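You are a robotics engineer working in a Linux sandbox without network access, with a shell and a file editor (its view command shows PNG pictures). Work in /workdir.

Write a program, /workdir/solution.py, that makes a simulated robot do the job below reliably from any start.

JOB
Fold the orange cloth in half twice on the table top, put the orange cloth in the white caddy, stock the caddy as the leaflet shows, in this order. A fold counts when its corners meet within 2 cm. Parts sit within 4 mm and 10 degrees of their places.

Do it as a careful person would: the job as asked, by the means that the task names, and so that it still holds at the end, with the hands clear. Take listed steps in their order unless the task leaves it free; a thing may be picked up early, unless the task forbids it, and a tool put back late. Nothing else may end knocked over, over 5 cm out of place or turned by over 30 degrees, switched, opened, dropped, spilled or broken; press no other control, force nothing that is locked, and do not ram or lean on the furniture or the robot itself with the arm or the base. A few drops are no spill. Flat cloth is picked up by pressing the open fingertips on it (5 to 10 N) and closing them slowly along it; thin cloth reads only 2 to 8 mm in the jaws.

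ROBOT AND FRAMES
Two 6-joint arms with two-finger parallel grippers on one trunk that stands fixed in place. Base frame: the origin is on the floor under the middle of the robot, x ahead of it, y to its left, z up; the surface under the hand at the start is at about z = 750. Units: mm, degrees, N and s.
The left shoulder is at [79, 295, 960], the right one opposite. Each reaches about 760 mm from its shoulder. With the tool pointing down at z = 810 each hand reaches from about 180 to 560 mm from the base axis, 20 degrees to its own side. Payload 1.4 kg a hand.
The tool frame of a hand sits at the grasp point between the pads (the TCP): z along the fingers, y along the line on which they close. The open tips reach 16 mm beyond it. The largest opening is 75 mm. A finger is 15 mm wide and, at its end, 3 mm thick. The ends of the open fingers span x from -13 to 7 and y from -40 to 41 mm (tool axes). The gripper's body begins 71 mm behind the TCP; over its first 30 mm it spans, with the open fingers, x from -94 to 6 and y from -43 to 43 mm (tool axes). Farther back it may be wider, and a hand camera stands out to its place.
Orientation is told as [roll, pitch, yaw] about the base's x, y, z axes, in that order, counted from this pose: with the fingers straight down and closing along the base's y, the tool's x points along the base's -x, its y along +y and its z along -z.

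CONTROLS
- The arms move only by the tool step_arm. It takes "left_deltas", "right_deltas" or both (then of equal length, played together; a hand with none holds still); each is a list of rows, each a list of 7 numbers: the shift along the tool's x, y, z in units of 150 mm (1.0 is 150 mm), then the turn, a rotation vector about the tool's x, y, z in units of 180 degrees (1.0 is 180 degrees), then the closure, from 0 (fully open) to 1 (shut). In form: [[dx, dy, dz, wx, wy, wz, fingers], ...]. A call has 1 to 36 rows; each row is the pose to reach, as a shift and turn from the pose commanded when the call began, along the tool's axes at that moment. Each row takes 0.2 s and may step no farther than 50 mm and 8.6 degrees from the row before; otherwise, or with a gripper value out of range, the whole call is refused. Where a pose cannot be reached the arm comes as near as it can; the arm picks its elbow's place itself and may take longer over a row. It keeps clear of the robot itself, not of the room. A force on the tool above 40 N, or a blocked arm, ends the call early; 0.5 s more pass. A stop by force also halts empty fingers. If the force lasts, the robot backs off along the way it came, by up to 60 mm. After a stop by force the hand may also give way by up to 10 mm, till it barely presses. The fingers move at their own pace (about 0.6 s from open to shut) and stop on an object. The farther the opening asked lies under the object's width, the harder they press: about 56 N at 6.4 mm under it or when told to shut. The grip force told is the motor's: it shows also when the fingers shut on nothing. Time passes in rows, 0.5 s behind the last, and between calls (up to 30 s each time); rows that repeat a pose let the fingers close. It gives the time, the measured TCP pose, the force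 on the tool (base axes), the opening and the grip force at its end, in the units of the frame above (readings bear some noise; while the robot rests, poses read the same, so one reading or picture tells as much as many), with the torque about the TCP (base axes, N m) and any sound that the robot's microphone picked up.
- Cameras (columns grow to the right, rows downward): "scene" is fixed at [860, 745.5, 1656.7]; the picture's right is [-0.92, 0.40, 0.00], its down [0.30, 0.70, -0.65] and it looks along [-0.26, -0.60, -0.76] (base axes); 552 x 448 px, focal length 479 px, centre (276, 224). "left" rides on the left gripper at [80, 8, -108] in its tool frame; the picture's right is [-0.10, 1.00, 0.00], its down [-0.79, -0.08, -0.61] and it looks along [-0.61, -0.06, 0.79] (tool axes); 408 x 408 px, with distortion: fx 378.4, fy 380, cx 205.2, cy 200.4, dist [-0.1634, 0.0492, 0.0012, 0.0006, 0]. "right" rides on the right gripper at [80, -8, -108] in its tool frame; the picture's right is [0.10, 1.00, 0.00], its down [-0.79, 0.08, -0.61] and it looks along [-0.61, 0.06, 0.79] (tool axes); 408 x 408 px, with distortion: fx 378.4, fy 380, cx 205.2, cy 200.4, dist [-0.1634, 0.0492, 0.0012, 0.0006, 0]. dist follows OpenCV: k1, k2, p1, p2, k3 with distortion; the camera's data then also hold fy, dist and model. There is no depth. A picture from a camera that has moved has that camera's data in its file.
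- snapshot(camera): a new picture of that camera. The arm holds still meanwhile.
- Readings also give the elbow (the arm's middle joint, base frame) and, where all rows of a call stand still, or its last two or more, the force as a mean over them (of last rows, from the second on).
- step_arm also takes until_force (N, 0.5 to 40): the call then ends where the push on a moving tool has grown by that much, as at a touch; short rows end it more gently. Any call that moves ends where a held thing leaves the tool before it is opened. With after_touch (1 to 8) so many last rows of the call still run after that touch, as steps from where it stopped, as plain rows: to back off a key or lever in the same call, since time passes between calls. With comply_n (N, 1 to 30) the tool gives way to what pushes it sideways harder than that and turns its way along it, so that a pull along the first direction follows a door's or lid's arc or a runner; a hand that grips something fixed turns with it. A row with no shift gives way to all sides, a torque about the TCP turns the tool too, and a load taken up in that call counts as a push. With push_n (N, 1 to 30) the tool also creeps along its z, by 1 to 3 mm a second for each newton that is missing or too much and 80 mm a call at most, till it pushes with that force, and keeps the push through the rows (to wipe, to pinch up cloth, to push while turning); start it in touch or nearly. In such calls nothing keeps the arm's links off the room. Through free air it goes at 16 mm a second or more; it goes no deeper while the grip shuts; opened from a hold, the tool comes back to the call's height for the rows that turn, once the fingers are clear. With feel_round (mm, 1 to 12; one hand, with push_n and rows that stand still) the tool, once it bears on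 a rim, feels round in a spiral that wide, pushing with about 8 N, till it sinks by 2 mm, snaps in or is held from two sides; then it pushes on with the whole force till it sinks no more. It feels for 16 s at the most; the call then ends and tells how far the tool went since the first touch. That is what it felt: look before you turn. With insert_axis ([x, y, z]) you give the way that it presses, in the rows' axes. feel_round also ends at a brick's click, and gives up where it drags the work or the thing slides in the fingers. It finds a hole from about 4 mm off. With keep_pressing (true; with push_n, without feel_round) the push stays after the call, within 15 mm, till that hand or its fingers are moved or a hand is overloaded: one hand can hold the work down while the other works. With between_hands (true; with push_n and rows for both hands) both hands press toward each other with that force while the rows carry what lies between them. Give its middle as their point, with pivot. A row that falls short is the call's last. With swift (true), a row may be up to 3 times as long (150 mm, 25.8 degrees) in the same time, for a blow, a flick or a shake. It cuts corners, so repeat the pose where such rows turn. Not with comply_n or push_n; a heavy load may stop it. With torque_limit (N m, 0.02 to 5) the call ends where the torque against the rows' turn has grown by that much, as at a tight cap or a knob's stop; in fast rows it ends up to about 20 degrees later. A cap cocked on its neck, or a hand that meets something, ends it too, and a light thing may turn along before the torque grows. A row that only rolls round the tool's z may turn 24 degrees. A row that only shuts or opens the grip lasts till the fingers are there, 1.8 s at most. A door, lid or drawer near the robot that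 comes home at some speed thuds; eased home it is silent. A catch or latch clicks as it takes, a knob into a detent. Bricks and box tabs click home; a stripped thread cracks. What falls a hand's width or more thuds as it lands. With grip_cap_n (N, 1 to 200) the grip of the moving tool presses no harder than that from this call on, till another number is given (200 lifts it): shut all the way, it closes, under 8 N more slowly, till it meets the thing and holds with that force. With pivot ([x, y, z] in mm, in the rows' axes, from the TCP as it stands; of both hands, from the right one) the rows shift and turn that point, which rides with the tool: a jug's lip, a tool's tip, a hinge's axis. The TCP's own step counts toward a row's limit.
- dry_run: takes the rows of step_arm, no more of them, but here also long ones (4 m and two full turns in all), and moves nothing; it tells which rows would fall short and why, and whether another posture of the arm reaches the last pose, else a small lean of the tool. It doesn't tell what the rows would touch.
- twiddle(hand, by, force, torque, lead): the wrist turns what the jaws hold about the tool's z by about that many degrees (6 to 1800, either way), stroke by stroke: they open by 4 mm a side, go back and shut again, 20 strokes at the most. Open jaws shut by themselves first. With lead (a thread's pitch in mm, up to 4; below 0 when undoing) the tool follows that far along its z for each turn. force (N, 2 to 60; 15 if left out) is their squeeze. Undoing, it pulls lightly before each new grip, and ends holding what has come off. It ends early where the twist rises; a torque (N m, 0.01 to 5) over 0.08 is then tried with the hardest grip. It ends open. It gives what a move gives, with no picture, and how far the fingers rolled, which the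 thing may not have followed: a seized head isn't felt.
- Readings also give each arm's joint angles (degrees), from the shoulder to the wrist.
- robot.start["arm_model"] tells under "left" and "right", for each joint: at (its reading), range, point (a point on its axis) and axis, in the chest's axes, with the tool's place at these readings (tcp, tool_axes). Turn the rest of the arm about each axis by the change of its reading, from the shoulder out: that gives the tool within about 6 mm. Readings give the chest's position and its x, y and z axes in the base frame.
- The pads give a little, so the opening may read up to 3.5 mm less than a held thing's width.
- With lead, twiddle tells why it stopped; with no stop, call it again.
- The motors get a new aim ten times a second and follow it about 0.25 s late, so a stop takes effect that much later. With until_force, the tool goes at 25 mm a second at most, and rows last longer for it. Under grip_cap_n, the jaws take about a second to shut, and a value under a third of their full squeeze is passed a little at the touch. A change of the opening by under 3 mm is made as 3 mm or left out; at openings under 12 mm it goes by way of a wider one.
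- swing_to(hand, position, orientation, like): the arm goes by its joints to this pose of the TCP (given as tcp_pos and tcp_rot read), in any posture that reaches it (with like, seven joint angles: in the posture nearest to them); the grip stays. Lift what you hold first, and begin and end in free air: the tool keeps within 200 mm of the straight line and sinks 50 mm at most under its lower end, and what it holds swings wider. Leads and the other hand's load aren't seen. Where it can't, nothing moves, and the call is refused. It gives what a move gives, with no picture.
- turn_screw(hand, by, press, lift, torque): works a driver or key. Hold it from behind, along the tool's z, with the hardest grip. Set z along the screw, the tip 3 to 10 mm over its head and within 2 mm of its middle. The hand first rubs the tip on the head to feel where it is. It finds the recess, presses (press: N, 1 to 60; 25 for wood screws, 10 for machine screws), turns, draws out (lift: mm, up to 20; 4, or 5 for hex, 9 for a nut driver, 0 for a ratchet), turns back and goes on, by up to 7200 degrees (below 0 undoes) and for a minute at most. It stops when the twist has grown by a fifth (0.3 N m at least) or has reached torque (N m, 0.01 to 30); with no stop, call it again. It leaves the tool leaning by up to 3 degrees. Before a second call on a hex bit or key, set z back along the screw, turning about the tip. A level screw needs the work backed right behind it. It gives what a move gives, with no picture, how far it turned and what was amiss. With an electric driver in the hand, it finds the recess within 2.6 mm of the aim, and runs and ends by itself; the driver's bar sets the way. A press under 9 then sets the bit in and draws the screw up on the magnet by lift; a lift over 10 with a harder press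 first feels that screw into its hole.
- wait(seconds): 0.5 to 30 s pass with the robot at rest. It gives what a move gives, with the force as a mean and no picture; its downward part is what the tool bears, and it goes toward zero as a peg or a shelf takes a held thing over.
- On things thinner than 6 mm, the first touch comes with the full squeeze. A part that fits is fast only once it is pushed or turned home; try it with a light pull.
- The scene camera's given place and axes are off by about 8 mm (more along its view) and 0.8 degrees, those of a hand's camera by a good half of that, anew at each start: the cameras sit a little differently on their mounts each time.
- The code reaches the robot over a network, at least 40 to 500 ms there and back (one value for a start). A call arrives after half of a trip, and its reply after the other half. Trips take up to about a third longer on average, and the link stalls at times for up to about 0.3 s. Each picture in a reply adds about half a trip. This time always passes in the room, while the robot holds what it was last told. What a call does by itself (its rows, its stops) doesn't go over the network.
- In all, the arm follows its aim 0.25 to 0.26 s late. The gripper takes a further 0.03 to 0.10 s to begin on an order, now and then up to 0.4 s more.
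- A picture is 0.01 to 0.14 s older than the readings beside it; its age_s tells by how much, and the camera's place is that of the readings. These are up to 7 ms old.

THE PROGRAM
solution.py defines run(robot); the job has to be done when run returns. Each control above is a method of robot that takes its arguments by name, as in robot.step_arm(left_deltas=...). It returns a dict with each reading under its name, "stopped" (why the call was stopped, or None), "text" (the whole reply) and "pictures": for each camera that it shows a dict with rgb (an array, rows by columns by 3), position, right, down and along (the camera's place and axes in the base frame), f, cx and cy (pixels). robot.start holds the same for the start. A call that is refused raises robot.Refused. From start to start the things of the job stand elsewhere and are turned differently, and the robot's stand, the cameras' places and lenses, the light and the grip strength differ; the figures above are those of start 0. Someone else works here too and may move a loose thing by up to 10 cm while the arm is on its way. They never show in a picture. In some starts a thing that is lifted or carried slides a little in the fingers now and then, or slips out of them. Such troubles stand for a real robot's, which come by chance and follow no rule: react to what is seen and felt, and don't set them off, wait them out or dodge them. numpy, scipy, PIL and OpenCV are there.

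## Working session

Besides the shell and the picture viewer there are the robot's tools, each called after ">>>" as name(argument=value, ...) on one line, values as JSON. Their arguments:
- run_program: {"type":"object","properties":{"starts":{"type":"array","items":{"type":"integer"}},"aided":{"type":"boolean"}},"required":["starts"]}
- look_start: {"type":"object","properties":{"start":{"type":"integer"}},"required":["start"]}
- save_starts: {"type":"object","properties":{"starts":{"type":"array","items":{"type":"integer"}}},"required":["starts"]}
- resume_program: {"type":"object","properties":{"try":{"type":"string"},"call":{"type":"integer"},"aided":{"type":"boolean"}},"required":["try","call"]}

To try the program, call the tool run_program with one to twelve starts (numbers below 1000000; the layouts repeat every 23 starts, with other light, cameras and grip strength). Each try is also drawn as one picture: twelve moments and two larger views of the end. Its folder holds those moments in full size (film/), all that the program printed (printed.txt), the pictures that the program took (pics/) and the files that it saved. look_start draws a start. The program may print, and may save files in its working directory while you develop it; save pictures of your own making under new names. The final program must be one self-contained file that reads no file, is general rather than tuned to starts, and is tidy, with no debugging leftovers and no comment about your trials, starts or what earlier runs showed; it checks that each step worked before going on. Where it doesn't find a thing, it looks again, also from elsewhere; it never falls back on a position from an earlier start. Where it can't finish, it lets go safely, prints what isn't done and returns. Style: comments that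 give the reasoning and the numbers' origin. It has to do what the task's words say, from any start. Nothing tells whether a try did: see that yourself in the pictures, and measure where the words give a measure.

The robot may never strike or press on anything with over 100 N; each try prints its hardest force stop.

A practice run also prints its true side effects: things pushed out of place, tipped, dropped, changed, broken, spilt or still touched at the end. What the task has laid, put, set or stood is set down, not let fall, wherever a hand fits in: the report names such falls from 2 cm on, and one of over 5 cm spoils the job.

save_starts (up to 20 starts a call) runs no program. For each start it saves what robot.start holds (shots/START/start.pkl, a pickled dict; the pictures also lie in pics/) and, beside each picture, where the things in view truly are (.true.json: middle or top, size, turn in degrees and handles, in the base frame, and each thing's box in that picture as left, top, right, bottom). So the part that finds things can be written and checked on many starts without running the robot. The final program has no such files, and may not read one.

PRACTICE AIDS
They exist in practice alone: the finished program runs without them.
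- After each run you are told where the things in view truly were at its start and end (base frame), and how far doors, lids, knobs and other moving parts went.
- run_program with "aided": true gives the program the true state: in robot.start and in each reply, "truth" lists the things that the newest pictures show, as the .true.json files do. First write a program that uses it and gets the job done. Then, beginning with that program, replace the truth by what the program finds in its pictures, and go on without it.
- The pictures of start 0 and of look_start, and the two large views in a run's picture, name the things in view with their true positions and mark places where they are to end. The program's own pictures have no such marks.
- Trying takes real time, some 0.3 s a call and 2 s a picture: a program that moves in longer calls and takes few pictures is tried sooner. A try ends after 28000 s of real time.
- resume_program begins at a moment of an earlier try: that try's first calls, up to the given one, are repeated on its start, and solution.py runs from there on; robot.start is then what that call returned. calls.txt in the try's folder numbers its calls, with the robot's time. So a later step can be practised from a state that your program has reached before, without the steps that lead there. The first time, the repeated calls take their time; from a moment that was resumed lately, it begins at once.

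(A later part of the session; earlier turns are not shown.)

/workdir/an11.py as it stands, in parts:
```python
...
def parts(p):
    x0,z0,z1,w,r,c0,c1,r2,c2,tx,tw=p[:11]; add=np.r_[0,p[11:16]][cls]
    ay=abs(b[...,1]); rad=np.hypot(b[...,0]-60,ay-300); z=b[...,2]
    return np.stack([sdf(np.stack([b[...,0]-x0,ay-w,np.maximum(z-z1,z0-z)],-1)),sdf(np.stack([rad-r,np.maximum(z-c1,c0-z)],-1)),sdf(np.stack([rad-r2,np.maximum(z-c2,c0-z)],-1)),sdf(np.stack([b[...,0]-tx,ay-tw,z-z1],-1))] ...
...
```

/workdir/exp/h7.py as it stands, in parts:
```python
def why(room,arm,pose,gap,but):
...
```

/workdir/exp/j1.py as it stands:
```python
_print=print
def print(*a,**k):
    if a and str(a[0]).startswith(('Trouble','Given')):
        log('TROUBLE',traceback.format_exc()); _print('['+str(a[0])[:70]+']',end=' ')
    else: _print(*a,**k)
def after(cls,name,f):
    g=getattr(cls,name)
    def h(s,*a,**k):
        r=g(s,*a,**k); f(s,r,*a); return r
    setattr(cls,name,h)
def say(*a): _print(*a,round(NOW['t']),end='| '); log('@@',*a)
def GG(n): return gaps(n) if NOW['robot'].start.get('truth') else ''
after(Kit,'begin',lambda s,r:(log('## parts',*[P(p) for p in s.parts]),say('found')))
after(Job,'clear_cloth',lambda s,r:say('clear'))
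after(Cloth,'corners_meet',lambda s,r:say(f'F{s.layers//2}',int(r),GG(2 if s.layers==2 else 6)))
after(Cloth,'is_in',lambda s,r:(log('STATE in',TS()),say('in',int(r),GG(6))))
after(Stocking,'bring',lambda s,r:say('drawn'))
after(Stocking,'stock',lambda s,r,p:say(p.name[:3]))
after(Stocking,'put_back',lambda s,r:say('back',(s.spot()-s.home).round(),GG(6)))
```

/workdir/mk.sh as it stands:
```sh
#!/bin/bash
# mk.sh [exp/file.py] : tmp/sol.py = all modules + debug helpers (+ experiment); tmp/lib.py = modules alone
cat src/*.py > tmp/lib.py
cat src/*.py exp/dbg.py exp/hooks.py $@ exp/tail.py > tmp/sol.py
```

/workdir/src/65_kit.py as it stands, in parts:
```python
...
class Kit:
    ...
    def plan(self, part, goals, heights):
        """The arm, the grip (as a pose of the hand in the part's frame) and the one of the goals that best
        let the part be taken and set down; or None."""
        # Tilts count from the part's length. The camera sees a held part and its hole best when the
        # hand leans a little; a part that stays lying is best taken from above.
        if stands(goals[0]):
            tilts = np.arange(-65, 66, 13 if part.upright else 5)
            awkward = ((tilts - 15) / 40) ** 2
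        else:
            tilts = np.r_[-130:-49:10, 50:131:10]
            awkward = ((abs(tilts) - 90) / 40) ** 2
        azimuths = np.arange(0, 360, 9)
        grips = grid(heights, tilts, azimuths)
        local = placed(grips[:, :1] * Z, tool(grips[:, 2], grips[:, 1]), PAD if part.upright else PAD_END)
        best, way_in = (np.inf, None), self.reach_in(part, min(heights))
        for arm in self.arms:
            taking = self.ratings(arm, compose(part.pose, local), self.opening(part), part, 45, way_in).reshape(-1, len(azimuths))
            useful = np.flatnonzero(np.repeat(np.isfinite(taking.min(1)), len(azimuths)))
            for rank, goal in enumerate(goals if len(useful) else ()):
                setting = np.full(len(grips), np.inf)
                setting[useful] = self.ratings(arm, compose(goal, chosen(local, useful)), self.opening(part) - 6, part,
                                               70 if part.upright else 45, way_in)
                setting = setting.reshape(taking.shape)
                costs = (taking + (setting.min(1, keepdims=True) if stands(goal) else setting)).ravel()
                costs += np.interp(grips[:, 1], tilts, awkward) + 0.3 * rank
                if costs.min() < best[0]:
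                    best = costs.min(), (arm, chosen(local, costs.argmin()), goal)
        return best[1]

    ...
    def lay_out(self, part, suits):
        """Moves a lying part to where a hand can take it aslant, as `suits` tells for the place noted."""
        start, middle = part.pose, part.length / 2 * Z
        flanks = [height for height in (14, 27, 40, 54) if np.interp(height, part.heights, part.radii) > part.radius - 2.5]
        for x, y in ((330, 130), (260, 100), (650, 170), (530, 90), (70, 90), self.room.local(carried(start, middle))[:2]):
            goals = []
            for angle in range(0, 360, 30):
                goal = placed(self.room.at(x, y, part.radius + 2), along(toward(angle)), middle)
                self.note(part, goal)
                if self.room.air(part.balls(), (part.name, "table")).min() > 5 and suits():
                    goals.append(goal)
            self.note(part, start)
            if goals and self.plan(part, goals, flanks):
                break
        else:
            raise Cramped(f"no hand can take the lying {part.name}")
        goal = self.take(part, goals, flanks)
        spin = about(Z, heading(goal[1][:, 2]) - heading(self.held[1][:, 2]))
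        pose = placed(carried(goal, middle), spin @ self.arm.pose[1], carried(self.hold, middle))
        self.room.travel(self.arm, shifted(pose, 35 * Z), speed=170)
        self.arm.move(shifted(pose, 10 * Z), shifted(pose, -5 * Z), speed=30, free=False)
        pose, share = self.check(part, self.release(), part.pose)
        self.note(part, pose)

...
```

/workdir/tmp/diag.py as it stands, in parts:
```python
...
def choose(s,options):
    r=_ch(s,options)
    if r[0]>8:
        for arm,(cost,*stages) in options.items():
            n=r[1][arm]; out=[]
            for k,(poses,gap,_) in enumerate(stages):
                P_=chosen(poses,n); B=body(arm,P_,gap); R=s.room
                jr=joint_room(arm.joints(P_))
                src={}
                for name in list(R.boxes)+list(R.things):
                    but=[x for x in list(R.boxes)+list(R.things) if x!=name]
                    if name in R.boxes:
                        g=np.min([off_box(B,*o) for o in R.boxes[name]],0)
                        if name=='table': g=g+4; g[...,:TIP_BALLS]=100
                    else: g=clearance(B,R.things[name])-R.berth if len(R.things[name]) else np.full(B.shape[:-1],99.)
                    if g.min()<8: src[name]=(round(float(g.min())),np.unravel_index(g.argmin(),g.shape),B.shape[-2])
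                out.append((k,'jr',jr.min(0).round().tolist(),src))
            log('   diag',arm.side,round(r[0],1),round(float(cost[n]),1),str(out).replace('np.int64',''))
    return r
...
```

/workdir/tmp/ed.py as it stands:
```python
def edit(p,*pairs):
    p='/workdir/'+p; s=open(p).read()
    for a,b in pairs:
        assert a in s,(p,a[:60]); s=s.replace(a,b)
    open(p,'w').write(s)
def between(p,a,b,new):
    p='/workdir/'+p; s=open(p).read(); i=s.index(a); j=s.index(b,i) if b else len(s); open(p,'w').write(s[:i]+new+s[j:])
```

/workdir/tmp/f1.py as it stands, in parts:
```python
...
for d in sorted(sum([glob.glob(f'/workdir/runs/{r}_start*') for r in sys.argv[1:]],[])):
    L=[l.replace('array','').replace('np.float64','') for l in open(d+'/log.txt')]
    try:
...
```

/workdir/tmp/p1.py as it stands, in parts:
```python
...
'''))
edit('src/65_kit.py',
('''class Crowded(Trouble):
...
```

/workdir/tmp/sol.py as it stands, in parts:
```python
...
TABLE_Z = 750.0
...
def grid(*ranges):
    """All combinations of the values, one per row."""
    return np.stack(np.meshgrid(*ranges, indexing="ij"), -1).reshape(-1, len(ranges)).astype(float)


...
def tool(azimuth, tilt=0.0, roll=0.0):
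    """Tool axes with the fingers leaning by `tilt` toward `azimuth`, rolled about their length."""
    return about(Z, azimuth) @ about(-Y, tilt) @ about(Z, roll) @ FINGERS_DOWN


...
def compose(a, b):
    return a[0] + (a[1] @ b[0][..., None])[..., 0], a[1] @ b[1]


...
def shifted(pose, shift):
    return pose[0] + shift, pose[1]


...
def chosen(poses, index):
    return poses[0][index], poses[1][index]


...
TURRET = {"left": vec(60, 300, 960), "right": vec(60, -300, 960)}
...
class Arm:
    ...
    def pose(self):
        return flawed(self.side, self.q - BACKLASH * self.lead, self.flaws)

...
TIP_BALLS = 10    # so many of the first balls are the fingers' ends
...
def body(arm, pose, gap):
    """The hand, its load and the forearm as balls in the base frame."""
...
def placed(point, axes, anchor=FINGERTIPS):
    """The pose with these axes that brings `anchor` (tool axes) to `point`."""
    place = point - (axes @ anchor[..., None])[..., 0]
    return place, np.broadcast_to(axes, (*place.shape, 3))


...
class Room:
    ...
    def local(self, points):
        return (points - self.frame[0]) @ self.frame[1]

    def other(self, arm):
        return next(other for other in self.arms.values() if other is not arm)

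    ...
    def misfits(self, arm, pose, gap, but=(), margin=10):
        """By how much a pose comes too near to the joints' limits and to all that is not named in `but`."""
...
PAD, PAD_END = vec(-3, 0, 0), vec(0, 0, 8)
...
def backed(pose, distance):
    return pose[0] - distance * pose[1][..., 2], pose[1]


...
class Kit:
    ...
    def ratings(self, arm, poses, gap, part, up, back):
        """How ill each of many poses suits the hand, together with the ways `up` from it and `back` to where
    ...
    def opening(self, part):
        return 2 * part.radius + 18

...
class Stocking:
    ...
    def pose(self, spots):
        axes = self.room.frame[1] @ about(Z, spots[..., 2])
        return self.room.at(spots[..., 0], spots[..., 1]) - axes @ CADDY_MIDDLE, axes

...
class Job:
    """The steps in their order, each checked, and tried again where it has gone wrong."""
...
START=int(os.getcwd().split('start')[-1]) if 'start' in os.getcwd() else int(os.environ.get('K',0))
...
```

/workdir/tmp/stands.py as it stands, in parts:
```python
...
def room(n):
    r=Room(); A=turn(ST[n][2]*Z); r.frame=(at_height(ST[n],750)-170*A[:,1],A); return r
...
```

View /workdir/shots/15/pics/000_scene.png

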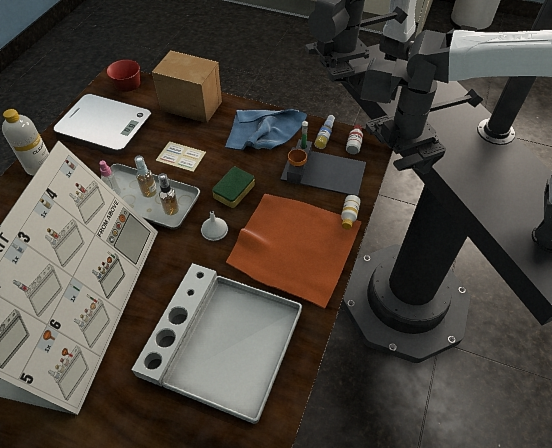

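```bash
cd /workdir; cat > exp/h8.py <<'EOF'
exec(open('/workdir/exp/h7.py').read().split('def cc')[0])
def cc(s):
    kit=s.kit; room=s.room
    print('X',START,'turret',room.local(TURRET['right']).round(),room.local(TURRET['left']).round())
    for part in kit.parts: print(' ',part.name,room.local(part.pose[0]).round(),part.upright)
    part=kit.parts[0]; print(np.c_[part.heights,part.radii].T)
    for name,tilts,heights in (('above',np.r_[-130:-49:5,50:131:5],(14,27,40,47,54,60,66)),('aslant',np.arange(-65,66,5),(41,47,53,58))):
          for arm in kit.arms:
            grips=grid(heights,tilts,np.arange(0,360,4.5)); local=placed(grips[:,:1]*Z,tool(grips[:,2],grips[:,1]),PAD_END)
            poses=compose(part.pose,local); gap=kit.opening(part); but=(part.name,room.other(arm).side)
            r=kit.ratings(arm,poses,gap,part,45,65)
            m=np.hstack([room.misfits(arm,p,w,but) for p,w in ((poses,gap),(shifted(poses,45*Z),gap),(backed(poses,65),gap+20))]).max(1)
            tips=body(arm,poses,gap)[:,:TIP_BALLS]; m+=100*((tips[...,2]-tips[...,3]).min(1)<TABLE_Z+3)
            print(name,arm.side,np.isfinite(r).sum(),grips[np.isfinite(r)].tolist()[:40])
            for i in np.argsort(m)[:3]:
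              p=chosen(poses,i)
              if m[i]<30: print('   ',round(m[i],1),grips[i],why(room,arm,p,gap,but),why(room,arm,shifted(p,45*Z),gap,but),why(room,arm,backed(p,65),gap+20,but))
    raise KeyError
_each=Job.each
def each(s,step,parts,tries):
    _each(s,step,[p for p in parts if p.name!='spray'],tries); cc(s)
Job.each=each
EOF
./mk.sh exp/j1.py exp/h8.py; python fake.py 15 | sed 's/np.int64//g;s/np.float64//g'
```

```text
found 14| clear 40| s 2.7 2.7 s 5.4 s 10.8 in 0 [242, 246, 248, 216, 339, 334] 252| X 15 turret [829.  62. 210.] [ 405. -362.  210.]
  spray [586. 186.  16.] False
  refill bottle [520. 100.   0.] True
  water bottle [386. 120.   0.] True
  funnel [479. 211.   6.] True
  brush [545. 217.   6.] True
[[  1.   17.   17.   20.   41.2  51.2  51.2  62.   70.   88.   92.  112.  116. ]
 [ 13.3  13.3  15.5  15.5  15.5  15.5  13.3  13.3  11.   11.    7.    7.    7. ]]
above left 0 []
    7.5 [  40. -110.  279.] {'joint': ((5), 15), 'funnel': (31, 1), 'brush': (33, -13), 'holder': (17, 4)} {'joint': ((2), 12), 'brush': (35, -12)} {'joint': ((5), 17), 'brush': (23, -6)}
    7.9 [  14. -100.  279.] {'joint': ((2), 15), 'funnel': (31, -14), 'brush': (35, -14), 'holder': (11, -5)} {'joint': ((2), 8), 'brush': (23, -10)} {'joint': ((5), 16), 'brush': (17, -6)}
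    8.0 [  27. -100.  279.] {'joint': ((2), 11), 'funnel': (31, -2), 'brush': (35, -13), 'holder': (11, 7)} {'joint': ((2), 3), 'brush': (23, -14)} {'joint': ((5), 15), 'brush': (23, 2)}
above right 14 [[27.0, -60.0, 265.5], [40.0, -65.0, 265.5], [40.0, -65.0, 270.0], [40.0, -65.0, 274.5], [47.0, -70.0, 265.5], [47.0, -65.0, 265.5], [54.0, -75.0, 265.5], [54.0, -70.0, 265.5], [60.0, -75.0, 265.5], [60.0, -75.0, 270.0], [66.0, -85.0, 261.0], [66.0, -80.0, 265.5], [66.0, -80.0, 270.0], [66.0, -75.0, 265.5]]
    0.1 [ 60.  -75.  265.5] {'joint': ((2), 28), 'brush': (31, 10), 'beam': (58, 10)} {'joint': ((2), 32)} {'joint': ((2), 32)}
    0.6 [ 54.  -70.  265.5] {'joint': ((2), 25), 'beam': (58, 8)} {'joint': ((2), 29)} {'joint': ((2), 29)}
    0.7 [ 66.  -80.  265.5] {'joint': ((2), 31), 'brush': (31, 8)} {'joint': ((2), 35)} {'joint': ((2), 36)}
aslant left 0 []
aslant right 4 [[41.0, -65.0, 265.5], [41.0, -65.0, 270.0], [41.0, -65.0, 274.5], [47.0, -65.0, 265.5]]
    0.7 [ 41.  -65.  265.5] {'joint': ((2), 23), 'brush': (31, 8)} {'joint': ((2), 27)} {'joint': ((2), 26)}
    0.7 [ 47.  -65.  265.5] {'joint': ((2), 22), 'beam': (58, 8)} {'joint': ((2), 26)} {'joint': ((2), 25)}
    1.4 [ 41. -65. 270.] {'joint': ((2), 20), 'brush': (31, 6), 'beam': (58, 8)} {'joint': ((2), 24)} {'joint': ((2), 22)}
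CRASH KeyError()
15 time 303 cpu 37.8
```

```bash
cd /workdir/tmp; cat > p2.py <<'EOF'
from ed import edit
edit('src/65_kit.py',
("""            tilts = np.arange(-65, 66, 13 if part.upright else 5)
            awkward = ((tilts - 15) / 40) ** 2
        else:
            tilts = np.r_[-130:-49:10, 50:131:10]
            awkward = ((abs(tilts) - 90) / 40) ** 2
        azimuths = np.arange(0, 360, 9)
""","""            tilts, azimuths = np.arange(-65, 66, 13 if part.upright else 5), np.arange(0, 360, 9)
            awkward = ((tilts - 15) / 40) ** 2
        else:
            tilts, azimuths = np.r_[-130:-49:5, 50:131:5], np.r_[72:109:4.5, 252:289:4.5]
            awkward = ((abs(tilts) - 90) / 40) ** 2
"""),
("for height in (14, 27, 40, 54) if","for height in (14, 27, 40, 47, 54) if"))
EOF
python p2.py; cd ..; ./mk.sh exp/j1.py; python fake.py 15 | sed 's/\[[0-9, ]*\]//g'; grep -a "## plan spray" tmp/fk/log.txt | cut -c1-150 | awk '{$1="";$2="";$NF="";print}' | uniq -c | head -70; grep -n "def along" -A8 src/10_geometry.py
```

```text
found 14| clear 40| s 2.7 2.7 s 5.4 s 10.8 in 0  252| drawn 378| spr 409| ref 458| wat 485| fun 535| bru 588| back [-0. -0.  0.]  612| The job is done.
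15 time 615 cpu 25.3
      1   ## plan spray None 
      2   ## plan spray ('left', -40, array([ 1., -5., 59.]), array([385., 40., 0.])) 
      7   ## plan spray None 
      1   ## plan spray ('left', 55, array([-1., -6., 46.]), array([630., 120., 3.])) 
      1   ## plan spray ('left', 55, array([-0., -7., 58.]), array([630., 120., 3.])) 
      1   ## plan spray ('left', -20, array([ 0., -3., 61.]), array([385., 40., 0.])) 
      1   ## plan spray ('right', -20, array([-0., -3., 61.]), array([630., 120., 3.])) 
      1   ## plan spray ('right', -40, array([-1., -5., 59.]), array([630., 120., 3.])) 
      1   ## plan spray ('right', -40, array([ 1., -5., 59.]), array([630., 120., 3.])) 
      1   ## plan spray None 
      1   ## plan spray ('right', -40, array([-1., -5., 59.]), array([630., 120., 3.])) 
      1   ## plan spray ('right', 60, array([ 1., -7., 45.]), array([385., 40., 0.])) 
      1   ## plan spray None 
      2   ## plan spray ('right', -65, array([-1., -7., 50.]), array([219. , 141. , 17.5])) 
      1   ## plan spray ('right', -40, array([-1., -5., 59.]), array([630., 120., 3.])) 
      1   ## plan spray ('right', 26, array([ 0., -3., 57.]), array([321.6, 235.7, 4. ])) 
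```

```bash
cd /workdir; (python fake.py 0 1 2 3 4 5 6 7 8 9 10 11 > tmp/fa.txt 2>&1 &) ; (python fake.py 12 13 14 16 17 18 19 20 21 22 > tmp/fb.txt 2>&1 &); sed -n 1,330p src/70_cloth.py
```

```text
# ------------------------------------------------------------------ seeing the cloth

CLOTH, LAYER = 246.0, 6.0    # its side and its thickness
LEFT, RIGHT, NEAR, FAR = -1, 1, -1, 1


def cloth_rim(view, room, top):
    """The outline of a cloth that is `top` high: points (x, y) in the room's frame, and their outward normals."""
    mask = cv2.morphologyEx(orange(view) * view.clear, cv2.MORPH_OPEN, np.ones((3, 3)))
    mask = cv2.morphologyEx(mask, cv2.MORPH_CLOSE, np.ones((11, 11))).astype(np.uint8)    # the dark gaps between layers
    contours = cv2.findContours(mask, cv2.RETR_EXTERNAL, cv2.CHAIN_APPROX_NONE)[0]
    rim = [np.zeros((0, 4))]

    def outward(points):
        return unit(np.roll(points, -5, 0) - np.roll(points, 5, 0)) @ vec((0, 1), (-1, 0))

    for contour in contours:
        if cv2.contourArea(contour) > max(300, 0.2 * max(map(cv2.contourArea, contours))):
            spots = contour[:, 0] + 0.5 * outward(contour[:, 0].astype(float))
            # The camera sees the foot of an edge that faces it, and the top of one that faces away.
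            foot, brink = [room.local(view.on_level(spots, TABLE_Z + z))[:, :2] for z in (2, top - 2)]
            normals = -outward(foot)
            facing = (normals * (room.local(view.pose[0])[:2] - foot)).sum(1) > 0
            rim.append(np.c_[np.where(facing[:, None], foot, brink), normals][view.shows(spots + 4 * outward(spots))])
    return np.hsplit(np.vstack(rim), 2)


def cloth_corner(rim, side, end=NEAR):
    """Where a side's edge and the near or far edge of an outline meet, or None."""
    points, normals = rim
    if len(points) < 30:
        return None
    tip = points[(points @ (side, end)).argmax()]
    lines = []
    for out in ((0, end), (side, 0)):
        on = points[(normals @ out > 0.8) & (abs(norm(points - tip) - 29) < 25)]
        if len(on) < 10 or norm(np.ptp(on, axis=0)) < 14:
            return None
        lines.append(cv2.fitLine(on.astype(np.float32), cv2.DIST_HUBER, 0.7, 0.01, 0.001).reshape(2, 2))
    (a, on_a), (b, on_b) = lines
    if abs(a @ b) > 0.6:
        return None
    corner = on_a + a * np.linalg.solve(np.c_[a, -b], on_b - on_a)[0]
    return corner.astype(float) if norm(corner - tip) < 20 else None


def along_rim(rim, corner, distance, reach):
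    """The point on the line of an outline's near edge at `distance` to the right of a corner, or None. The
    line is fitted to what lies within `reach` of that corner."""
    offsets = rim[0][rim[1][:, 1] < -0.8] - corner
    offsets = offsets[(abs(offsets[:, 1]) < 0.35 * abs(offsets[:, 0]) + 3) & (norm(offsets) < reach)]
    if len(offsets) < 20 or np.ptp(offsets[:, 0]) < 40:
        return None
    way = cv2.fitLine(offsets.astype(np.float32), cv2.DIST_HUBER, 0.7, 0.01, 0.001)[:2, 0]
    return corner + distance * way * np.sign(way[0])


# ------------------------------------------------------------------ folding the cloth

# Pinched up from the flat, the cloth comes with a pleat of any depth, too uncertain for corners that are to
# meet. So it is slid a little over the table's edge and taken by its faces. A finger needs 13 mm of it;
# from 20 mm on, it droops.
OVERHANG = 16.0
INSET = 22.0    # mm from a corner to the fingers that hold it, as a rule
# What so many layers read when squeezed. Less means a missed layer, more a curled edge or the table.
GAPS = {1: (1.8, 5), 2: (4.15, 6.8), 4: (7.4, 14)}
PRESS = 4.0     # N on the cloth, to slide it
CLOTH_LEFT = CADDY_HALF + 17    # where its left edge is to be: beside the caddy, far from the parts


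def laying_aim(slant):
    """How far inward of the lying corners the second fold's held ones are aimed. A steep hand drags the lying
    half out with it. The top layer ends 4 mm inward, and slips out by as much when the stack is bent in the hand."""
    return np.interp(slant, (40, 50, 70), (-20, -18, -3))


class Cloth:
    """Both folds bring the corners to the table's near edge, where a hand can take them again.
    A hand's `jaws` are (slant, lean, camera): see `axes`."""

    def __init__(self, kit):
        self.kit, self.survey, self.room = kit, kit.survey, kit.room
        self.hands = {LEFT: self.survey.arms["left"], RIGHT: self.survey.arms["right"]}
        self.layers = 1
        self.open_side = None    # where all four corners lie after the second fold
        self.corners = vec((CLOTH_LEFT, 0), (CLOTH_LEFT + CLOTH, 0))    # the near ones, left and right
        self.outline = None    # as last measured
        self.hooks = {}    # by arm: the held corner from the fingertips, as the cloth lay when it was taken
        self.turned_side = RIGHT    # the end that the second fold turns over
        self.inset = INSET
        self.thin_grips = self.thick_grips = 0    # how often, at this step, a layer was missed or the edge curled

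    @property
    def top(self):
        return self.layers * LAYER

    @property
    def overhang(self):
        """Of two layers the upper one lies a little farther in, and must overhang too."""
        return OVERHANG + 3 * (self.layers == 2) + 3 * np.clip(self.thin_grips - self.thick_grips, -1, 2)

    def corner(self, side):
        return self.corners[(side + 1) // 2]

    def grip_spot(self, side):
        return self.corner(side) + unit(self.corner(-side) - self.corner(side)) * self.inset

    def tip(self, arm):
        return self.room.local(fingertips(arm))

    def past(self, view):
        """A view without the parts and the other hand."""
        other = self.room.other(self.survey.arms[view.side])
        return view.without(np.vstack([self.kit.balls(), body(other, other.pose, other.gap)]))

    def rim(self, view):
        return cloth_rim(self.past(view), self.room, self.top)

    def near_corners(self, rim):
        """By side, those that an outline shows. The second crease is a wide loop and makes no corner."""
        sides = (LEFT, RIGHT) if self.layers < 4 else (self.open_side,)
        seen = {side: corner for side in sides if (corner := cloth_corner(rim, side)) is not None}
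        if self.layers == 4 and seen:
            seen[-self.open_side] = along_rim(rim, seen[self.open_side], -self.open_side * CLOTH / 2, 80)
        return {side: corner for side, corner in seen.items() if corner is not None}

    def measure(self, depth=60):
        """Looks for the near corners and the outline up to `depth` mm in. It looks from before the edge,
        where the lowest layer, whose height is known, makes the outline."""
        width = CLOTH / (2 if self.layers == 4 else 1)
        aims, found, views = self.corners, {}, []
        for attempt in range(6):
            points = self.room.at(*(aims[:, None] + grid((-20, 20), (-10, depth))).reshape(-1, 2).T)
            arms = sorted(self.kit.arms, key=lambda arm: norm(points.mean(0) - TURRET[arm.side]))
            self.room.park(arms[1])
            views.append(self.survey.look(arms[0], points, 130 + 0.85 * width + 40 * attempt, earlier=views,
                                          slope=unit(self.room.frame[1] @ (0, 0.1 * self.layers, -1))))
            self.survey.see_edge(views[-1])
            rim = self.rim(views[-1])
            found.update(self.near_corners(rim))
            if len(found) == 2 and abs(norm(found[RIGHT] - found[LEFT]) - width) < 25 + 10 * attempt:
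                self.corners, self.outline = vec(found[LEFT], found[RIGHT]), rim[0]
                for corner in self.corners:
                    # A corner that hangs down seems to be at the edge. The far edge tells how much is missing.
                    far = rim[0][(rim[1][:, 1] > 0.8) & (abs(rim[0][:, 0] - corner[0]) < 70), 1]
                    if corner[1] < 8 and len(far) > 20 and far.max() - CLOTH / min(self.layers, 2) < corner[1] - 25:
                        corner[1] = far.max() - CLOTH / min(self.layers, 2)
                return
            # Look again where the cloth was seen, or farther along.
            aims = vec(*np.percentile(rim[0], (3, 97), axis=0)) if len(rim[0]) else aims + (150 * (-1) ** attempt, 50)
            aims[:, 1] = aims[:, 1].min()
        raise Trouble("the cloth's corners were not found")

    def has_moved(self, arm):
        """Whether a new picture misses the outline where it was."""
        view = self.past(self.survey.picture(arm))
        view.clear = cv2.erode(view.clear, np.ones((15, 15)), borderValue=0)
        old = self.outline[self.outline[:, 1] > 0]    # what overhangs may droop, and looks different from each side
        steep = unit(view.pose[0] - self.room.at(*old.T))[:, 2] > 0.6
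        old = old[view.shows(view.project(self.room.at(*old.T))) & steep][::3]
        new = np.vstack([self.rim(self.survey.update(view))[0], (0, 0)])
        return len(old) > 10 and np.median(norm(old[:, None] - new).min(1)) > 12 + self.top / 2

    def choose(self, options):
        """For one arm or both: of many ways, those that suit best together. An arm's ways are given as their
        costs and their stages, each stage as (poses by way and moment, gap, weight, names of what to ignore).
        Returns the total cost and the ways' numbers by arm."""
        best, balls, costs = {}, [], []
        for arm, (cost, *stages) in options.items():
            for poses, _, weight, *_ in stages:
                rooms = joint_room(arm.joints(poses))
                cost = cost + weight * (np.maximum(20 - rooms, 0) ** 2 / 500 + np.maximum(6 - rooms, 0) ** 2).sum((1, 2))
            tried = np.argsort(cost)[:250]
            for poses, gap, weight, *but in stages:
                cost[tried] += weight * self.room.strain(arm, chosen(poses, tried), gap, (self.room.other(arm).side, *but)).sum(1) / 3
            best[arm] = tried[np.argsort(cost[tried])[:25]]
            balls.append(np.hstack([body(arm, chosen(poses, best[arm]), gap)[..., len(FINGER_BALLS):, :] for poses, gap, *_ in stages]))
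            costs.append(cost[best[arm]])
        total = costs[0]
        if len(options) == 2:
            total = costs[0][:, None] + costs[1] + [(crowding(one, balls[1]) ** 2).sum((1, 2)) / 3 for one in balls[0]]
        return total.min(), {arm: best[arm][i] for arm, i in zip(best, np.unravel_index(total.argmin(), total.shape))}

    def approach(self, poses, openings):
        if len(poses) == 1:
            self.room.park(self.room.other(next(iter(poses))))
        for number, arm in enumerate(sorted(poses, key=lambda arm: apart(arm.pose, poses[arm])[0])):
            self.room.travel(arm, poses[arm], opening=openings[arm], ask=number == 0)

    def drag(self, starts, ends):
        """Presses shut fingertips on the cloth at one or two places, and slides these to their ends."""
        turns = grid(range(-60, 61, 30), range(-10, 31, 10), range(-105, 106, 15))

        def option(arm, i):
            points = self.room.at(*vec(starts[i], starts[i], ends[i]).T, self.top + vec(35, -4, -4))
            axes = tool(arm.bearing(points[1]) + turns[:, 0], turns[:, 1], turns[:, 2])
            return (turns[:, 1] / 25) ** 2 + (turns[:, 0] / 100) ** 2, (placed(points, axes[:, None]), 0, 1)

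        teams = [self.kit.arms] if len(starts) == 2 else [[arm] for arm in self.kit.arms]
        teams = [{arm: option(arm, i) for i, arm in enumerate(team)} for team in teams]
        (_, numbers), team = min(((self.choose(team), team) for team in teams), key=lambda pair: pair[0][0])
        hovers, presses = [{arm: chosen(team[arm][1][0], (numbers[arm], moment)) for arm in team} for moment in (0, 1)]
        self.approach(hovers, dict.fromkeys(team, 0))
        if any(self.has_moved(arm) for arm in team):
            return
        glide({arm: [shifted(pose, 12 * Z), pose, arm.leaning(pose, FINGERTIPS, -PRESS * Z)]
               for arm, pose in presses.items()}, 45, free=False)
        shifts = {arm: self.room.at(*end) - self.room.at(*start) for arm, start, end in zip(team, starts, ends)}
        goals = {arm: fingertips(arm) + shift for arm, shift in shifts.items()}
        # The soft arm lags by 10 to 20 mm. It is led on bit by bit, as too much overhang cannot be undone.
        glide({arm: [arm.leaning(placed(goals[arm], presses[arm][1]), FINGERTIPS, PRESS * (0.2 * unit(shift) - Z))]
               for arm, shift in shifts.items()}, 45, free=False)
        inward = self.room.frame[1][:, 1]
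        for _ in range(6):
            rests = {arm: at_height(goals[arm] - fingertips(arm), 0) for arm in team}
            if max(abs(rest @ inward) for rest in rests.values()) < 1.6:
                break
            glide({arm: [shifted(arm.pose, 0.7 * rest + np.clip(rest @ inward, -1.5, 1.5) * inward)]
                   for arm, rest in rests.items()}, 30, free=False, onward=True)
        glide({arm: [arm.leaning(arm.pose, FINGERTIPS, -PRESS * Z)] for arm in team}, 60, free=False)
        glide({arm: [shifted(arm.pose, 10 * Z), shifted(arm.pose, 60 * Z)] for arm in team}, 70)

    def bring(self, sides):
        """Slides the cloth until it overhangs the edge at the sides that are to be taken."""
        taken = np.isin((LEFT, RIGHT), sides)
        for attempt in range(7):
            self.measure()
            along, width = unit(self.corners[1] - self.corners[0]), norm(self.corners[1] - self.corners[0])
            if self.layers == 4:    # one hand is all that fits
                shares, goals = vec(0.5), self.corners - (0, self.grip_spot(*sides)[1] + OVERHANG)
            else:
                shares, goals = vec(0.15, 0.85), np.c_[CLOTH_LEFT + vec(0, width), np.where(taken, -self.overhang, -4)]
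            off, slacks = abs(goals - self.corners), np.where(taken, 3.5, 10)
            if (off[:, 1] < slacks + 0.5 * attempt).all() and off[:, 0].mean() < 10 + 5 * attempt:
                return
            starts, ends = [corners[0] + np.outer(shares, corners[1] - corners[0]) for corners in (self.corners, goals)]
            inward = np.maximum(16 - np.minimum(starts, ends)[:, 1:], 25)    # the fingers stay over the table
            self.drag(starts + inward * (-along[1], along[0]), ends + inward * (0, 1))
        raise Trouble("the cloth could not be slid to the table's edge")

    def axes(self, jaws):
        """Tool axes with one finger above the other: they point into the table, `slant` degrees from the
        vertical, and `lean` to the right along their pads. The `camera` is on that side of them."""
        slant, lean, camera = np.moveaxis(np.asarray(jaws, float), -1, 0)
        return self.room.frame[1] @ about(X, slant) @ about(-Y, lean) @ about(Z, 90 + 90 * camera) @ FINGERS_DOWN

    def jaws(self, axes, camera):
        """The reverse of `axes`. A roll of the fingers shows as a camera's side that is not quite whole."""
        slant, lean, roll = Rotation.from_matrix(self.room.frame[1].T @ axes @ FINGERS_DOWN).as_euler("XYZ", degrees=True)
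        return vec(slant, -lean, camera + wrap(roll - 90 - 90 * camera) / 90)

    def jaw_pose(self, points, gaps, jaws):
        """The poses that bring the lower fingertip to points in the room's frame."""
        axes = self.axes(jaws)
        anchors = FINGERTIPS + (np.sign(jaws[..., 2]) * gaps / 2)[..., None] * Y
        return placed(carried(self.room.frame, points), axes, anchors)

    @property
    def headroom(self):
        """How high the upper finger stays: the creases are loops, and raise the layers near them."""
        return 1.25 * self.top + 7

    def scoop_way(self, side, slant):
        """Rows (x, y, z, gap) for the lower fingertip: from above, down past the overhang, in under it, up, and
        only then to the table's edge. The upper one stays off the cloth to the last, or it would rake more in."""
        rise = np.sin(np.radians(slant))[..., None]
        low = -np.minimum(22, FULL_GAP * rise - self.headroom + 2)
        ys = np.r_[[-self.overhang - 15] * 3, -11, -9, -8, -2]
        zs = np.where(np.isin(np.arange(7), (2, 3)), low, vec(60, 15, 0, 0, -8, 3, 5))
        gaps = np.clip((self.headroom - np.where(np.arange(7) < 2, low, zs)) / rise, 12, FULL_GAP)
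        return np.stack(np.broadcast_arrays(self.grip_spot(side)[0], ys, zs, gaps), -1)

    def scooping(self, side, cameras=(LEFT, RIGHT)):
        """All jaws worth trying for a scoop at this side, how ill they suit it, and its stages for `choose`."""
        jaws = grid(range(25, 56, 5), range(-50, 51, 10), cameras)
        jaws = jaws[FULL_GAP * np.sin(np.radians(jaws[:, 0])) > self.headroom + 10]
        way = self.scoop_way(side, jaws[:, 0])[:, [0, 2, 3, 6], :3]
        costs = ((jaws[:, 0] - 38 - self.top / 2) / 15) ** 2 + (jaws[:, 1] / 40) ** 4
        return jaws, costs, [(self.jaw_pose(way[:, :3], 70, jaws[:, None]), 70, 1),
                             (self.jaw_pose(way[:, 3:], 30, jaws[:, None]), 30, 1),
                             (self.jaw_pose(way[:, 3:], 4, jaws[:, None]), 4, 1)]

    def carrying(self, points, slants, jaws):
        """The stage for `choose` in which shut jaws are at these points and slants. It weighs less, for
        `carry` can lean them."""
        jaws = np.stack(np.broadcast_arrays(slants, jaws[:, 1:2], jaws[:, 2:]), -1)
        return self.jaw_pose(points, 0, jaws), 8, 0.7

    def trace(self, ways, jaws, speed, free=True):
        """Takes each lower fingertip through its rows (x, y, z, gap), the fingers in step with the arm. Its
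        jaws are the same throughout, or given for each row."""
        ways = {arm: np.c_[way, np.broadcast_to(jaws[arm], (len(way), 3))] for arm, way in ways.items()}
        steps = abs(np.diff([*ways.values()], axis=1))
        spans = np.max([norm(steps[..., :3]), steps[..., 3] / 3, norm(steps[..., 4:6])], (0, 1))
        marks = np.r_[0, np.cumsum(np.ceil(spans / (0.2 * speed)))]
        where = np.r_[1:marks[-1] + 1, marks[-1]]
        paths, openings = {}, {}
        for arm, way in ways.items():
            rows = np.stack([np.interp(where, marks, column) for column in way.T], 1)
            paths[arm] = list(zip(*self.jaw_pose(rows[:, :3], rows[:, 3], rows[:, 4:])))
            openings[arm] = np.interp(where - 1, marks, way[:, 3])    # the arm follows a row later than they do
        stopped = drive(paths, free, openings=openings)
        if stopped and "left the tool" in stopped:    # the cloth has only brushed both fingers in passing
            stopped = drive({arm: path[-1:] for arm, path in paths.items()}, free, openings={arm: way[-1:, 3] for arm, way in ways.items()})
        return stopped

    def scoop(self, takes, wary):
        """Takes the near edge by its faces; `takes` gives (side, jaws) by arm. Returns whether all are held.
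        A close look refines the corners. If it disagrees with their measure, a `wary` hand does not try."""
        jaws = {arm: one for arm, (_, one) in takes.items()}

        def ways():
            return {arm: self.scoop_way(side, one[0]) for arm, (side, one) in takes.items()}

        self.approach({arm: self.jaw_pose(way[0, :3], way[0, 3], jaws[arm]) for arm, way in ways().items()},
                      {arm: way[0, 3] for arm, way in ways().items()})
        for arm, (side, _) in takes.items():
            view, measured, wanted = self.survey.picture(arm), self.corners.copy(), (self.grip_spot(side)[0], -self.overhang)
            self.survey.see_edge(view, 8, 1)
            seen = self.near_corners(self.rim(view))
            for one in seen if self.layers == 4 else {side} & set(seen):
                self.corner(one)[:] = seen[one]
            if side not in seen or (abs(self.grip_spot(side) - wanted) > (15, 8)).any():
                self.corners = measured
                if wary and side in seen or self.has_moved(arm):
                    return False
        stopped = (self.trace({arm: way[:3] for arm, way in ways().items()}, jaws, 80)
                   or self.trace({arm: way[2:] for arm, way in ways().items()}, jaws, 35))
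```

```bash
cd /workdir; sed -n 330,604p src/70_cloth.py
```

```text
                   or self.trace({arm: way[2:] for arm, way in ways().items()}, jaws, 35))
        if not stopped:
            # The lower finger lifts a stack against the upper one, which would rake its top layer outward.
            lift = (0, 0, 2, 0) + (self.top - LAYER) * vec(0, 0.25, 1, 0)
            self.trace({arm: np.vstack([way[-1], way[-1] * (1, 1, 1, 0) + lift]) for arm, way in ways().items()},
                       jaws, 30, free=False)
            grip({arm: [0, 0] for arm in takes}, grip_cap_n=200)
        gaps = vec(*[arm.gap for arm in takes])
        thin = not stopped and gaps.min() < GAPS[self.layers][0] - 0.25 * self.thin_grips
        thick = not stopped and gaps.max() > GAPS[self.layers][1] + 0.4 * self.thick_grips
        self.thin_grips, self.thick_grips = self.thin_grips + thin, self.thick_grips + thick
        if not (stopped or thin or thick):
            for arm, (side, _) in takes.items():
                self.hooks[arm] = vec(self.corner(side)[0], self.grip_spot(side)[1]) - self.tip(arm)[:2]
                arm.load = vec((*FINGERTIPS, 3))
            return True
        self.trace({arm: np.vstack([np.r_[self.tip(arm), arm.gap], way[-1:0:-1]]) for arm, way in ways().items()}, jaws, 50)
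        return False

    def lead(self, wishes, speed):
        """Takes the holding hands' fingertips through (point, axes) by arm, leaning them where they must."""
        like, ways = {arm: arm.pose for arm in self.hooks}, {arm: [] for arm in self.hooks}
        last = {arm: (fingertips(arm), arm.pose[1]) for arm in self.hooks}
        for wish in wishes:
            wish = {arm: (self.room.at(*point), axes) for arm, (point, axes) in wish.items()}
            steps = int(max(apart(last[arm], wish[arm])[0] for arm in wish) / 45) + 1
            for step in range(1, steps + 1):
                like = self.room.contrive({arm: blend(last[arm], wish[arm], step / steps) for arm in wish}, 4, like)
                for arm, pose in like.items():
                    ways[arm].append(pose)
            last = wish
        return glide(ways, speed)

    def carry(self, wishes, speed):
        stopped = self.lead(wishes, speed) and self.lead(wishes[-1:], speed / 2)
        if stopped or min(arm.gap for arm in self.hooks) < 1:
            raise Trouble(f"the cloth could not be carried: {stopped or 'it slipped out'}")

    def after_trouble(self):
        """Lays down near the edge what the hands still hold."""
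        arms = list(self.hooks)
        if arms:
            self.lead([{arm: ((max(self.tip(arm)[0], CLOTH_LEFT), 0, self.top + 12), arm.pose[1]) for arm in arms}], 60)
            grip({arm: [40] * 2 for arm in arms})
            self.unhook()
            glide({arm: [backed(arm.pose, 45), shifted(backed(arm.pose, 45), 30 * Z)] for arm in arms}, 60)

    def unhook(self):
        for arm in self.hooks:
            arm.load = NO_LOAD
        self.hooks = {}

    def rim_below(self, arm, camera):
        """The outline of what lies under a hand that holds the cloth, which hides all beyond its lower finger."""
        view = self.survey.picture(arm)
        self.survey.see_edge(view, 8, 1)
        a, b = view.project(carried(arm.pose, vec((0, 16 * camera, 200), (0, 16 * camera, -20))))
        beside = (np.dstack(np.meshgrid(*map(np.arange, view.size))) - a) @ vec(b[1] - a[1], a[0] - b[0]) * camera > 0
        view.clear = view.clear * beside
        return self.rim(view)

    def let_go(self, cameras, steepest=90):
        """Draws the lower fingers out from under the laid edge; wide open, the upper ones stay off it. The cloth
        would ride along on a flat finger, so the slant may be brought down to `steepest` meanwhile."""
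        rows = vec((0, 0, 0, 0), (0, -4, 2, 20), (0, -16, 3, 48), (0, -38, 5, 48), (0, -52, 50, 48))
        ways = {arm: np.r_[self.tip(arm), arm.gap] + rows for arm in self.hooks}
        like, jaws = {arm: arm.pose for arm in ways}, {arm: [self.jaws(arm.pose[1], cameras[arm])] for arm in ways}
        self.unhook()
        for row, share in enumerate((0.7, 1, 1, 1), 1):
            poses = {arm: self.jaw_pose(way[row, :3], way[row, 3], jaws[arm][0] - share * max(jaws[arm][0][0] - steepest, 0) * X)
                     for arm, way in ways.items()}
            like = self.room.contrive({arm: (carried(pose, FINGERTIPS), pose[1]) for arm, pose in poses.items()}, rows[row, 3], like)
            for arm, pose in like.items():
                jaws[arm].append(self.jaws(pose[1], cameras[arm]))
        self.trace(ways, jaws, 45, free=False)

    def above(self, takes, corners, middle, inward, up, slant=None):
        """A wish for `carry`: the held corners that far toward the middle, inward and up from the lying ones.
        `takes` gives by arm the side of its lying corner and its jaws."""
        return {arm: (np.r_[corners[side] + (-side * (abs(self.hooks[arm][0]) + middle), inward - self.hooks[arm][1]), self.top + up],
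                      self.axes((slant or jaws[0], *jaws[1:]))) for arm, (side, jaws) in takes.items()}

    def seek(self, takes, expected, looks):
        """The lying corners by side, as far as they are seen from the `looks` above their expected places."""
        seen = {}
        for look in looks:
            self.carry([self.above(takes, expected | seen, *look)], 70)
            rims = {side: self.rim_below(arm, jaws[2]) for arm, (side, jaws) in takes.items()}
            for side, rim in rims.items():
                corner = cloth_corner(rim, side)
                if corner is not None and norm(corner - expected[side]) < 55:
                    seen[side] = corner
            if len(seen) == 1 < len(takes):    # the other one lies along the edge
                (side, corner), = seen.items()
                corner = along_rim([*map(np.vstack, zip(*rims.values()))], corner, -side * (CLOTH - 5), CLOTH)
                seen.update({} if corner is None else {-side: corner})
            if len(seen) == len(takes):
                break
        return seen

    def lay(self, takes, corners, way):
        """Brings the held corners down on the lying ones and lets go."""
        self.carry([self.above(takes, corners, *row) for row in way], 45)
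        self.carry([self.above(takes, corners, *way[-1])], 45)    # the soft arm may have stayed short
        self.let_go({arm: jaws[2] for arm, (_, jaws) in takes.items()}, 32)
        self.layers, self.thin_grips, self.thick_grips = 2 * self.layers, 0, 0
        for side, place in corners.items():
            self.corner(side)[:] = place

    def first_fold(self):
        """The far corners are out of the hands' reach. So the cloth is lifted by its near ones and trailed
        onto the table, its far corners ending at the edge; then the held ones are brought back onto them."""
        # Rows (y, z, slant). Hung clear of the table, the cloth comes up over the edge taut and straight.
        way = vec((-12, 45, 27), (-45, 235, 27), (-45, 110, 27), (30, 100, 27), (100, 100, 27), (178, 110, 27),
                  (135, 85, 27), (70, 68, 20), (22, 15, 27))
        # The right end is laid nearer to the robot, where a hand has more freedom; but a part may be in its way.
        self.layers = 2
        self.turned_side = LEFT if 1.5 * self.plan_turn(LEFT)[0] + 3 < self.plan_turn(RIGHT)[0] else RIGHT
        self.layers, self.inset = 1, INSET
        for attempt in range(5):
            self.bring((LEFT, RIGHT))
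            options, choices = {}, {}
            for side, arm in self.hands.items():
                jaws, costs, scoop = self.scooping(side)
                points = np.c_[np.full(len(way), self.grip_spot(side)[0]), way[:, :2]]
                choices[arm], options[arm] = jaws, (costs, *scoop, self.carrying(points[2:], way[2:, 2], jaws))
            numbers = self.choose(options)[1]
            if self.scoop({arm: (side, choices[arm][numbers[arm]]) for side, arm in self.hands.items()}, attempt == 0):
                break
        else:
            raise Trouble("the cloth's corners could not be taken")
        takes = {arm: (side, np.r_[27, choices[arm][numbers[arm], 1:]]) for side, arm in self.hands.items()}
        xs = {side: self.tip(arm)[0] - side for side, arm in self.hands.items()}
        higher, expected = dict.fromkeys(xs, 0), {side: vec(self.corner(side)[0], 0) for side in xs}

        def trail(rows, speed):
            self.carry([{arm: ((xs[side], y, z + higher[side] * (y > 150)), self.axes(jaws))
                         for arm, (side, jaws) in takes.items()} for y, z, _ in rows], speed)

        trail(way[:1], 60)
        trail(way[1:3], 110)
        trail(way[3:7], 85)
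        for again in (True, True, False):
            seen = self.seek(takes, expected, [(0, 72, 66, 9), (0, 45, 62, 9), (0, 18, 50, 9)])
            # A corner that still overhangs droops, and looks nearer to the edge than it is: it is drawn farther in.
            ys = {side: seen[side][1] if side in seen else -20 for side in xs}
            if min(ys.values()) > -8 or not again:
                break
            higher = {side: higher[side] + np.clip(1.2 * (10 - ys[side]), 0, 35) for side in xs}
            trail(way[[6, 5, 6]], 85)
        # Turning an end over will shift its two layers by 12 mm inward and 8 mm along; part of that is laid in
        # the other way. Let go, the corners come to lie 30 mm from the fingertips' place, square to the crease,
        # 2 mm to the right, and the right one 3 mm inward. An edge that reads thick is curled, and lies 5 mm short.
        lying = expected | seen
        shift = 3 * self.turned_side - 2 - 30 * unit(lying[RIGHT] - lying[LEFT])[1]
        aims = {side: corner + (shift, 8 * (side == self.turned_side) - 3 * (side == RIGHT) - 5 * (self.hands[side].gap > 2.85))
                for side, corner in lying.items()}
        # The crease rolls on as far as it is ever pulled, and not back: the first row is just taut.
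        self.lay(takes, aims, [(0, 42, 62, 9), (0, 15, 22), (0, 8, 6)])
        if not self.corners_meet():
            self.layers = 1    # hung by the corners that stick out, it will be flat again
            raise Trouble("the first fold's corners do not meet")

    def corners_meet(self):
        """Layers that are 2 cm apart make the outline about as much larger than the folded cloth. It is seen a
        few mm too large in any case, and too small where a hand hides it."""
        self.measure(140)
        sides = np.sort(cv2.minAreaRect(self.outline.astype(np.float32))[1])
        return (sides < (CLOTH / 2 + 17, CLOTH * 2 / self.layers + 17 + 12 * (self.layers == 2))).all()

    def turning(self, side, jaws, slants):
        """The fingertips' points, and the axes for these jaws and laying slants, that turn this side's end over.
        The hand turns with the cloth and only bends it; a twist would swing the lying half round."""
        shares = np.arange(1, 7) / 8
        start, end = np.r_[self.grip_spot(side) + (0, OVERHANG), 8], np.r_[self.grip_spot(-side) + (0, OVERHANG), 40]
        # The fingers go round the crease, a little within the length of the end that they hold.
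        points = start + np.outer(0.5 - 0.5 * np.cos(np.pi * shares), end - start) + np.outer(np.sin(np.pi * shares), (97 - self.inset) * Z)
        points[:, 1] += (0, 0, 5, 15, 25, 35)
        rolled = self.room.frame[1] @ about(Y, -side * 180 * shares) @ self.room.frame[1].T
        bent = jaws[..., None, :] + (180 - slants - jaws[..., 0])[..., None, None] * shares[:, None] * X
        return points, rolled @ self.axes(bent)

    def laying_height(self, jaws):
        """Of the fingertips over the lying cloth: 8 mm, or what a leaning finger needs to keep its heel (the
        outermost of FINGER_BALLS) off the table."""
        up = self.axes(jaws)[..., 2, :]
        heel = up @ (vec(-92, 0, -61) - FINGERTIPS) - 14 * abs(up[..., 1]) - 12
        return np.maximum(8, 5 - heel - self.top)

    def rolling(self, side):
        """Plans to turn the end at this side over onto the other. Returns the cost, the arm, the jaws that take
        the end and those that lay it. The steeper these are, the less flat the end comes to lie."""
        jaws, costs, scoop = self.scooping(side, (-side,))    # the camera passes under the hand
        number, slants = grid(range(len(jaws)), range(30, 71, 5)).astype(int).T
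        skew = heading(self.corners[1] - self.corners[0])
        laying = np.c_[slants, np.clip(-jaws[number, 1] - 2 * skew, -42, 42), -jaws[number, 2]]
        heights = self.laying_height(laying)
        costs = costs[number] + ((70 - slants) / 7) ** 2 + (heights / 12) ** 2
        points = np.r_[self.grip_spot(-side), self.top] + vec((0, 16, 0), (0, -28, 0), (0, 52, 40)) + heights[:, None, None] * Z
        points[:, 0, 1] += laying_aim(slants)
        over, axes = self.turning(side, jaws[number], slants)
        stages = (*[(chosen(poses, number), *rest) for poses, *rest in scoop],
                  (placed(self.room.at(*over.T), axes), 8, 0.3, "beam"),    # a slight lean lifts the camera over that
                  self.carrying(points, np.minimum(slants[:, None], (90, 32, 25)), laying))
        cost, numbers = min((self.choose({arm: (costs, *stages)}) for arm in self.kit.arms), key=lambda pair: pair[0])
        (arm, best), = numbers.items()
        return cost, arm, jaws[number[best]], laying[best]

    def plan_turn(self, side):
        """Where the robot's body or a part is in the hand's way, the end is taken farther from its corner."""
        plans = {}
        for inset in (INSET, INSET + 9, INSET + 18):
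            self.inset = inset
            plans[inset] = self.rolling(side)
        self.inset = min(plans, key=lambda inset: plans[inset][0] * (1 + (inset - INSET) / 40) + (inset - INSET) / 2)
        return plans[self.inset]

    def second_fold(self):
        """One hand takes an end by its two corners and turns it over onto the other end."""
        side = self.turned_side
        for attempt in range(5):
            self.bring((side,))
            _, arm, jaws, laying = self.plan_turn(side)
            if self.scoop({arm: (side, jaws)}, attempt == 0):
                break
        else:
            raise Trouble("the folded cloth's end could not be taken")
        self.carry([{arm: wish} for wish in zip(*self.turning(side, jaws, laying[0]))], 75)
        # The end's far corner hangs down and sticks where it first touches. So the end is carried 45 mm too far
        # inward, and trailed back into place.
        takes, expected = {arm: (-side, laying)}, {-side: self.corner(-side) - (8 * side, 0)}
        seen = self.seek(takes, expected, [(10, 32, 50, 25), (10, 38, 55, 10), (25, 28, 55, 15)])
        # Let go from higher up, the end falls back toward the crease and toward the edge.
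        up = self.laying_height(laying)
        last = vec(0, laying_aim(laying[0]), up) + (up - 8) * vec(-0.9, 1.1, 0)
        self.lay(takes, expected | seen, [(last[0] + 3, max(13, last[1] + 12), up + 19, (laying[0] + 25) / 2), last])
        self.corner(side)[:] = self.corner(-side) + (side * CLOTH / 2, 0)
        self.open_side = -side

    def put_in(self):
        """Takes the folded cloth by its near edge and lays it in the caddy's tray."""
        side, self.inset = self.open_side, 45    # four layers hang straight only if held near the middle
        # It is laid in the tray's middle if a hand reaches that. Rows (y, z, slant) from there: once the hanging
        # edge touches, the hand moves back well ahead of it, or the lower half would fold under. A flat hand
        # bends the layers least, and so shifts them least.
        places = self.room.local(carried(self.survey.caddy, grid(vec(0, 20, 40) + 16 * side, [-48], [TRAY_FLOOR])))
        way = np.c_[np.zeros(5), vec((88, 134, 50), (85, 100, 55), (45, 84, 60), (15, 55, 62), (0, 25, 62))]
        for attempt in range(5):
            self.bring((side,))
            jaws, costs, scoop = self.scooping(side)
            number, place = grid(range(len(jaws)), range(len(places))).astype(int).T
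            stages = (*[(chosen(poses, number), *rest) for poses, *rest in scoop],
                      self.carrying(places[place, None] + way[1::3, :3], way[1::3, 3], jaws[number]))
            (arm, best), = min((self.choose({arm: (costs[number] + 0.3 * place, *stages)}) for arm in self.kit.arms),
                               key=lambda pair: pair[0])[1].items()
            jaws, place = jaws[number[best]], places[place[best]]
            if self.scoop({arm: (side, jaws)}, attempt == 0):
                break
        else:
            raise Trouble("the folded cloth could not be taken")
        x = self.tip(arm)[0]
        self.carry([{arm: (point, self.axes(jaws))} for point in ((x, 2, 45), (x, 10, 135))], 70)
        for rows, speed in ((way[:1], 110), (way[1:], 55)):
            self.carry([{arm: (place + row[:3], self.axes((row[3], *jaws[1:])))} for row in rows], speed)
        self.let_go({arm: jaws[2]}, 35)

    def is_in(self):
        """Whether the cloth's outline lies within the tray. From now on the hands keep clear of it there."""
        view = self.survey.look(self.hands[LEFT], self.survey.caddy_corners(), 320)
        self.survey.see_caddy(view, 30)
        rim = self.room.at(*self.rim(view)[0].T, TRAY_RIM)
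        self.room.things["cloth"] = np.c_[rim, np.full(len(rim), 6)][::12]
        x, y, _ = ((rim - self.survey.caddy[0]) @ self.survey.caddy[1]).T
        inside = (abs(x) < CADDY_HALF + 8) & (y > TRAY_BACK - 8) & (y < BLOCK_FRONT + 12)
        return inside.sum() > max(100, 0.9 * len(rim))
```

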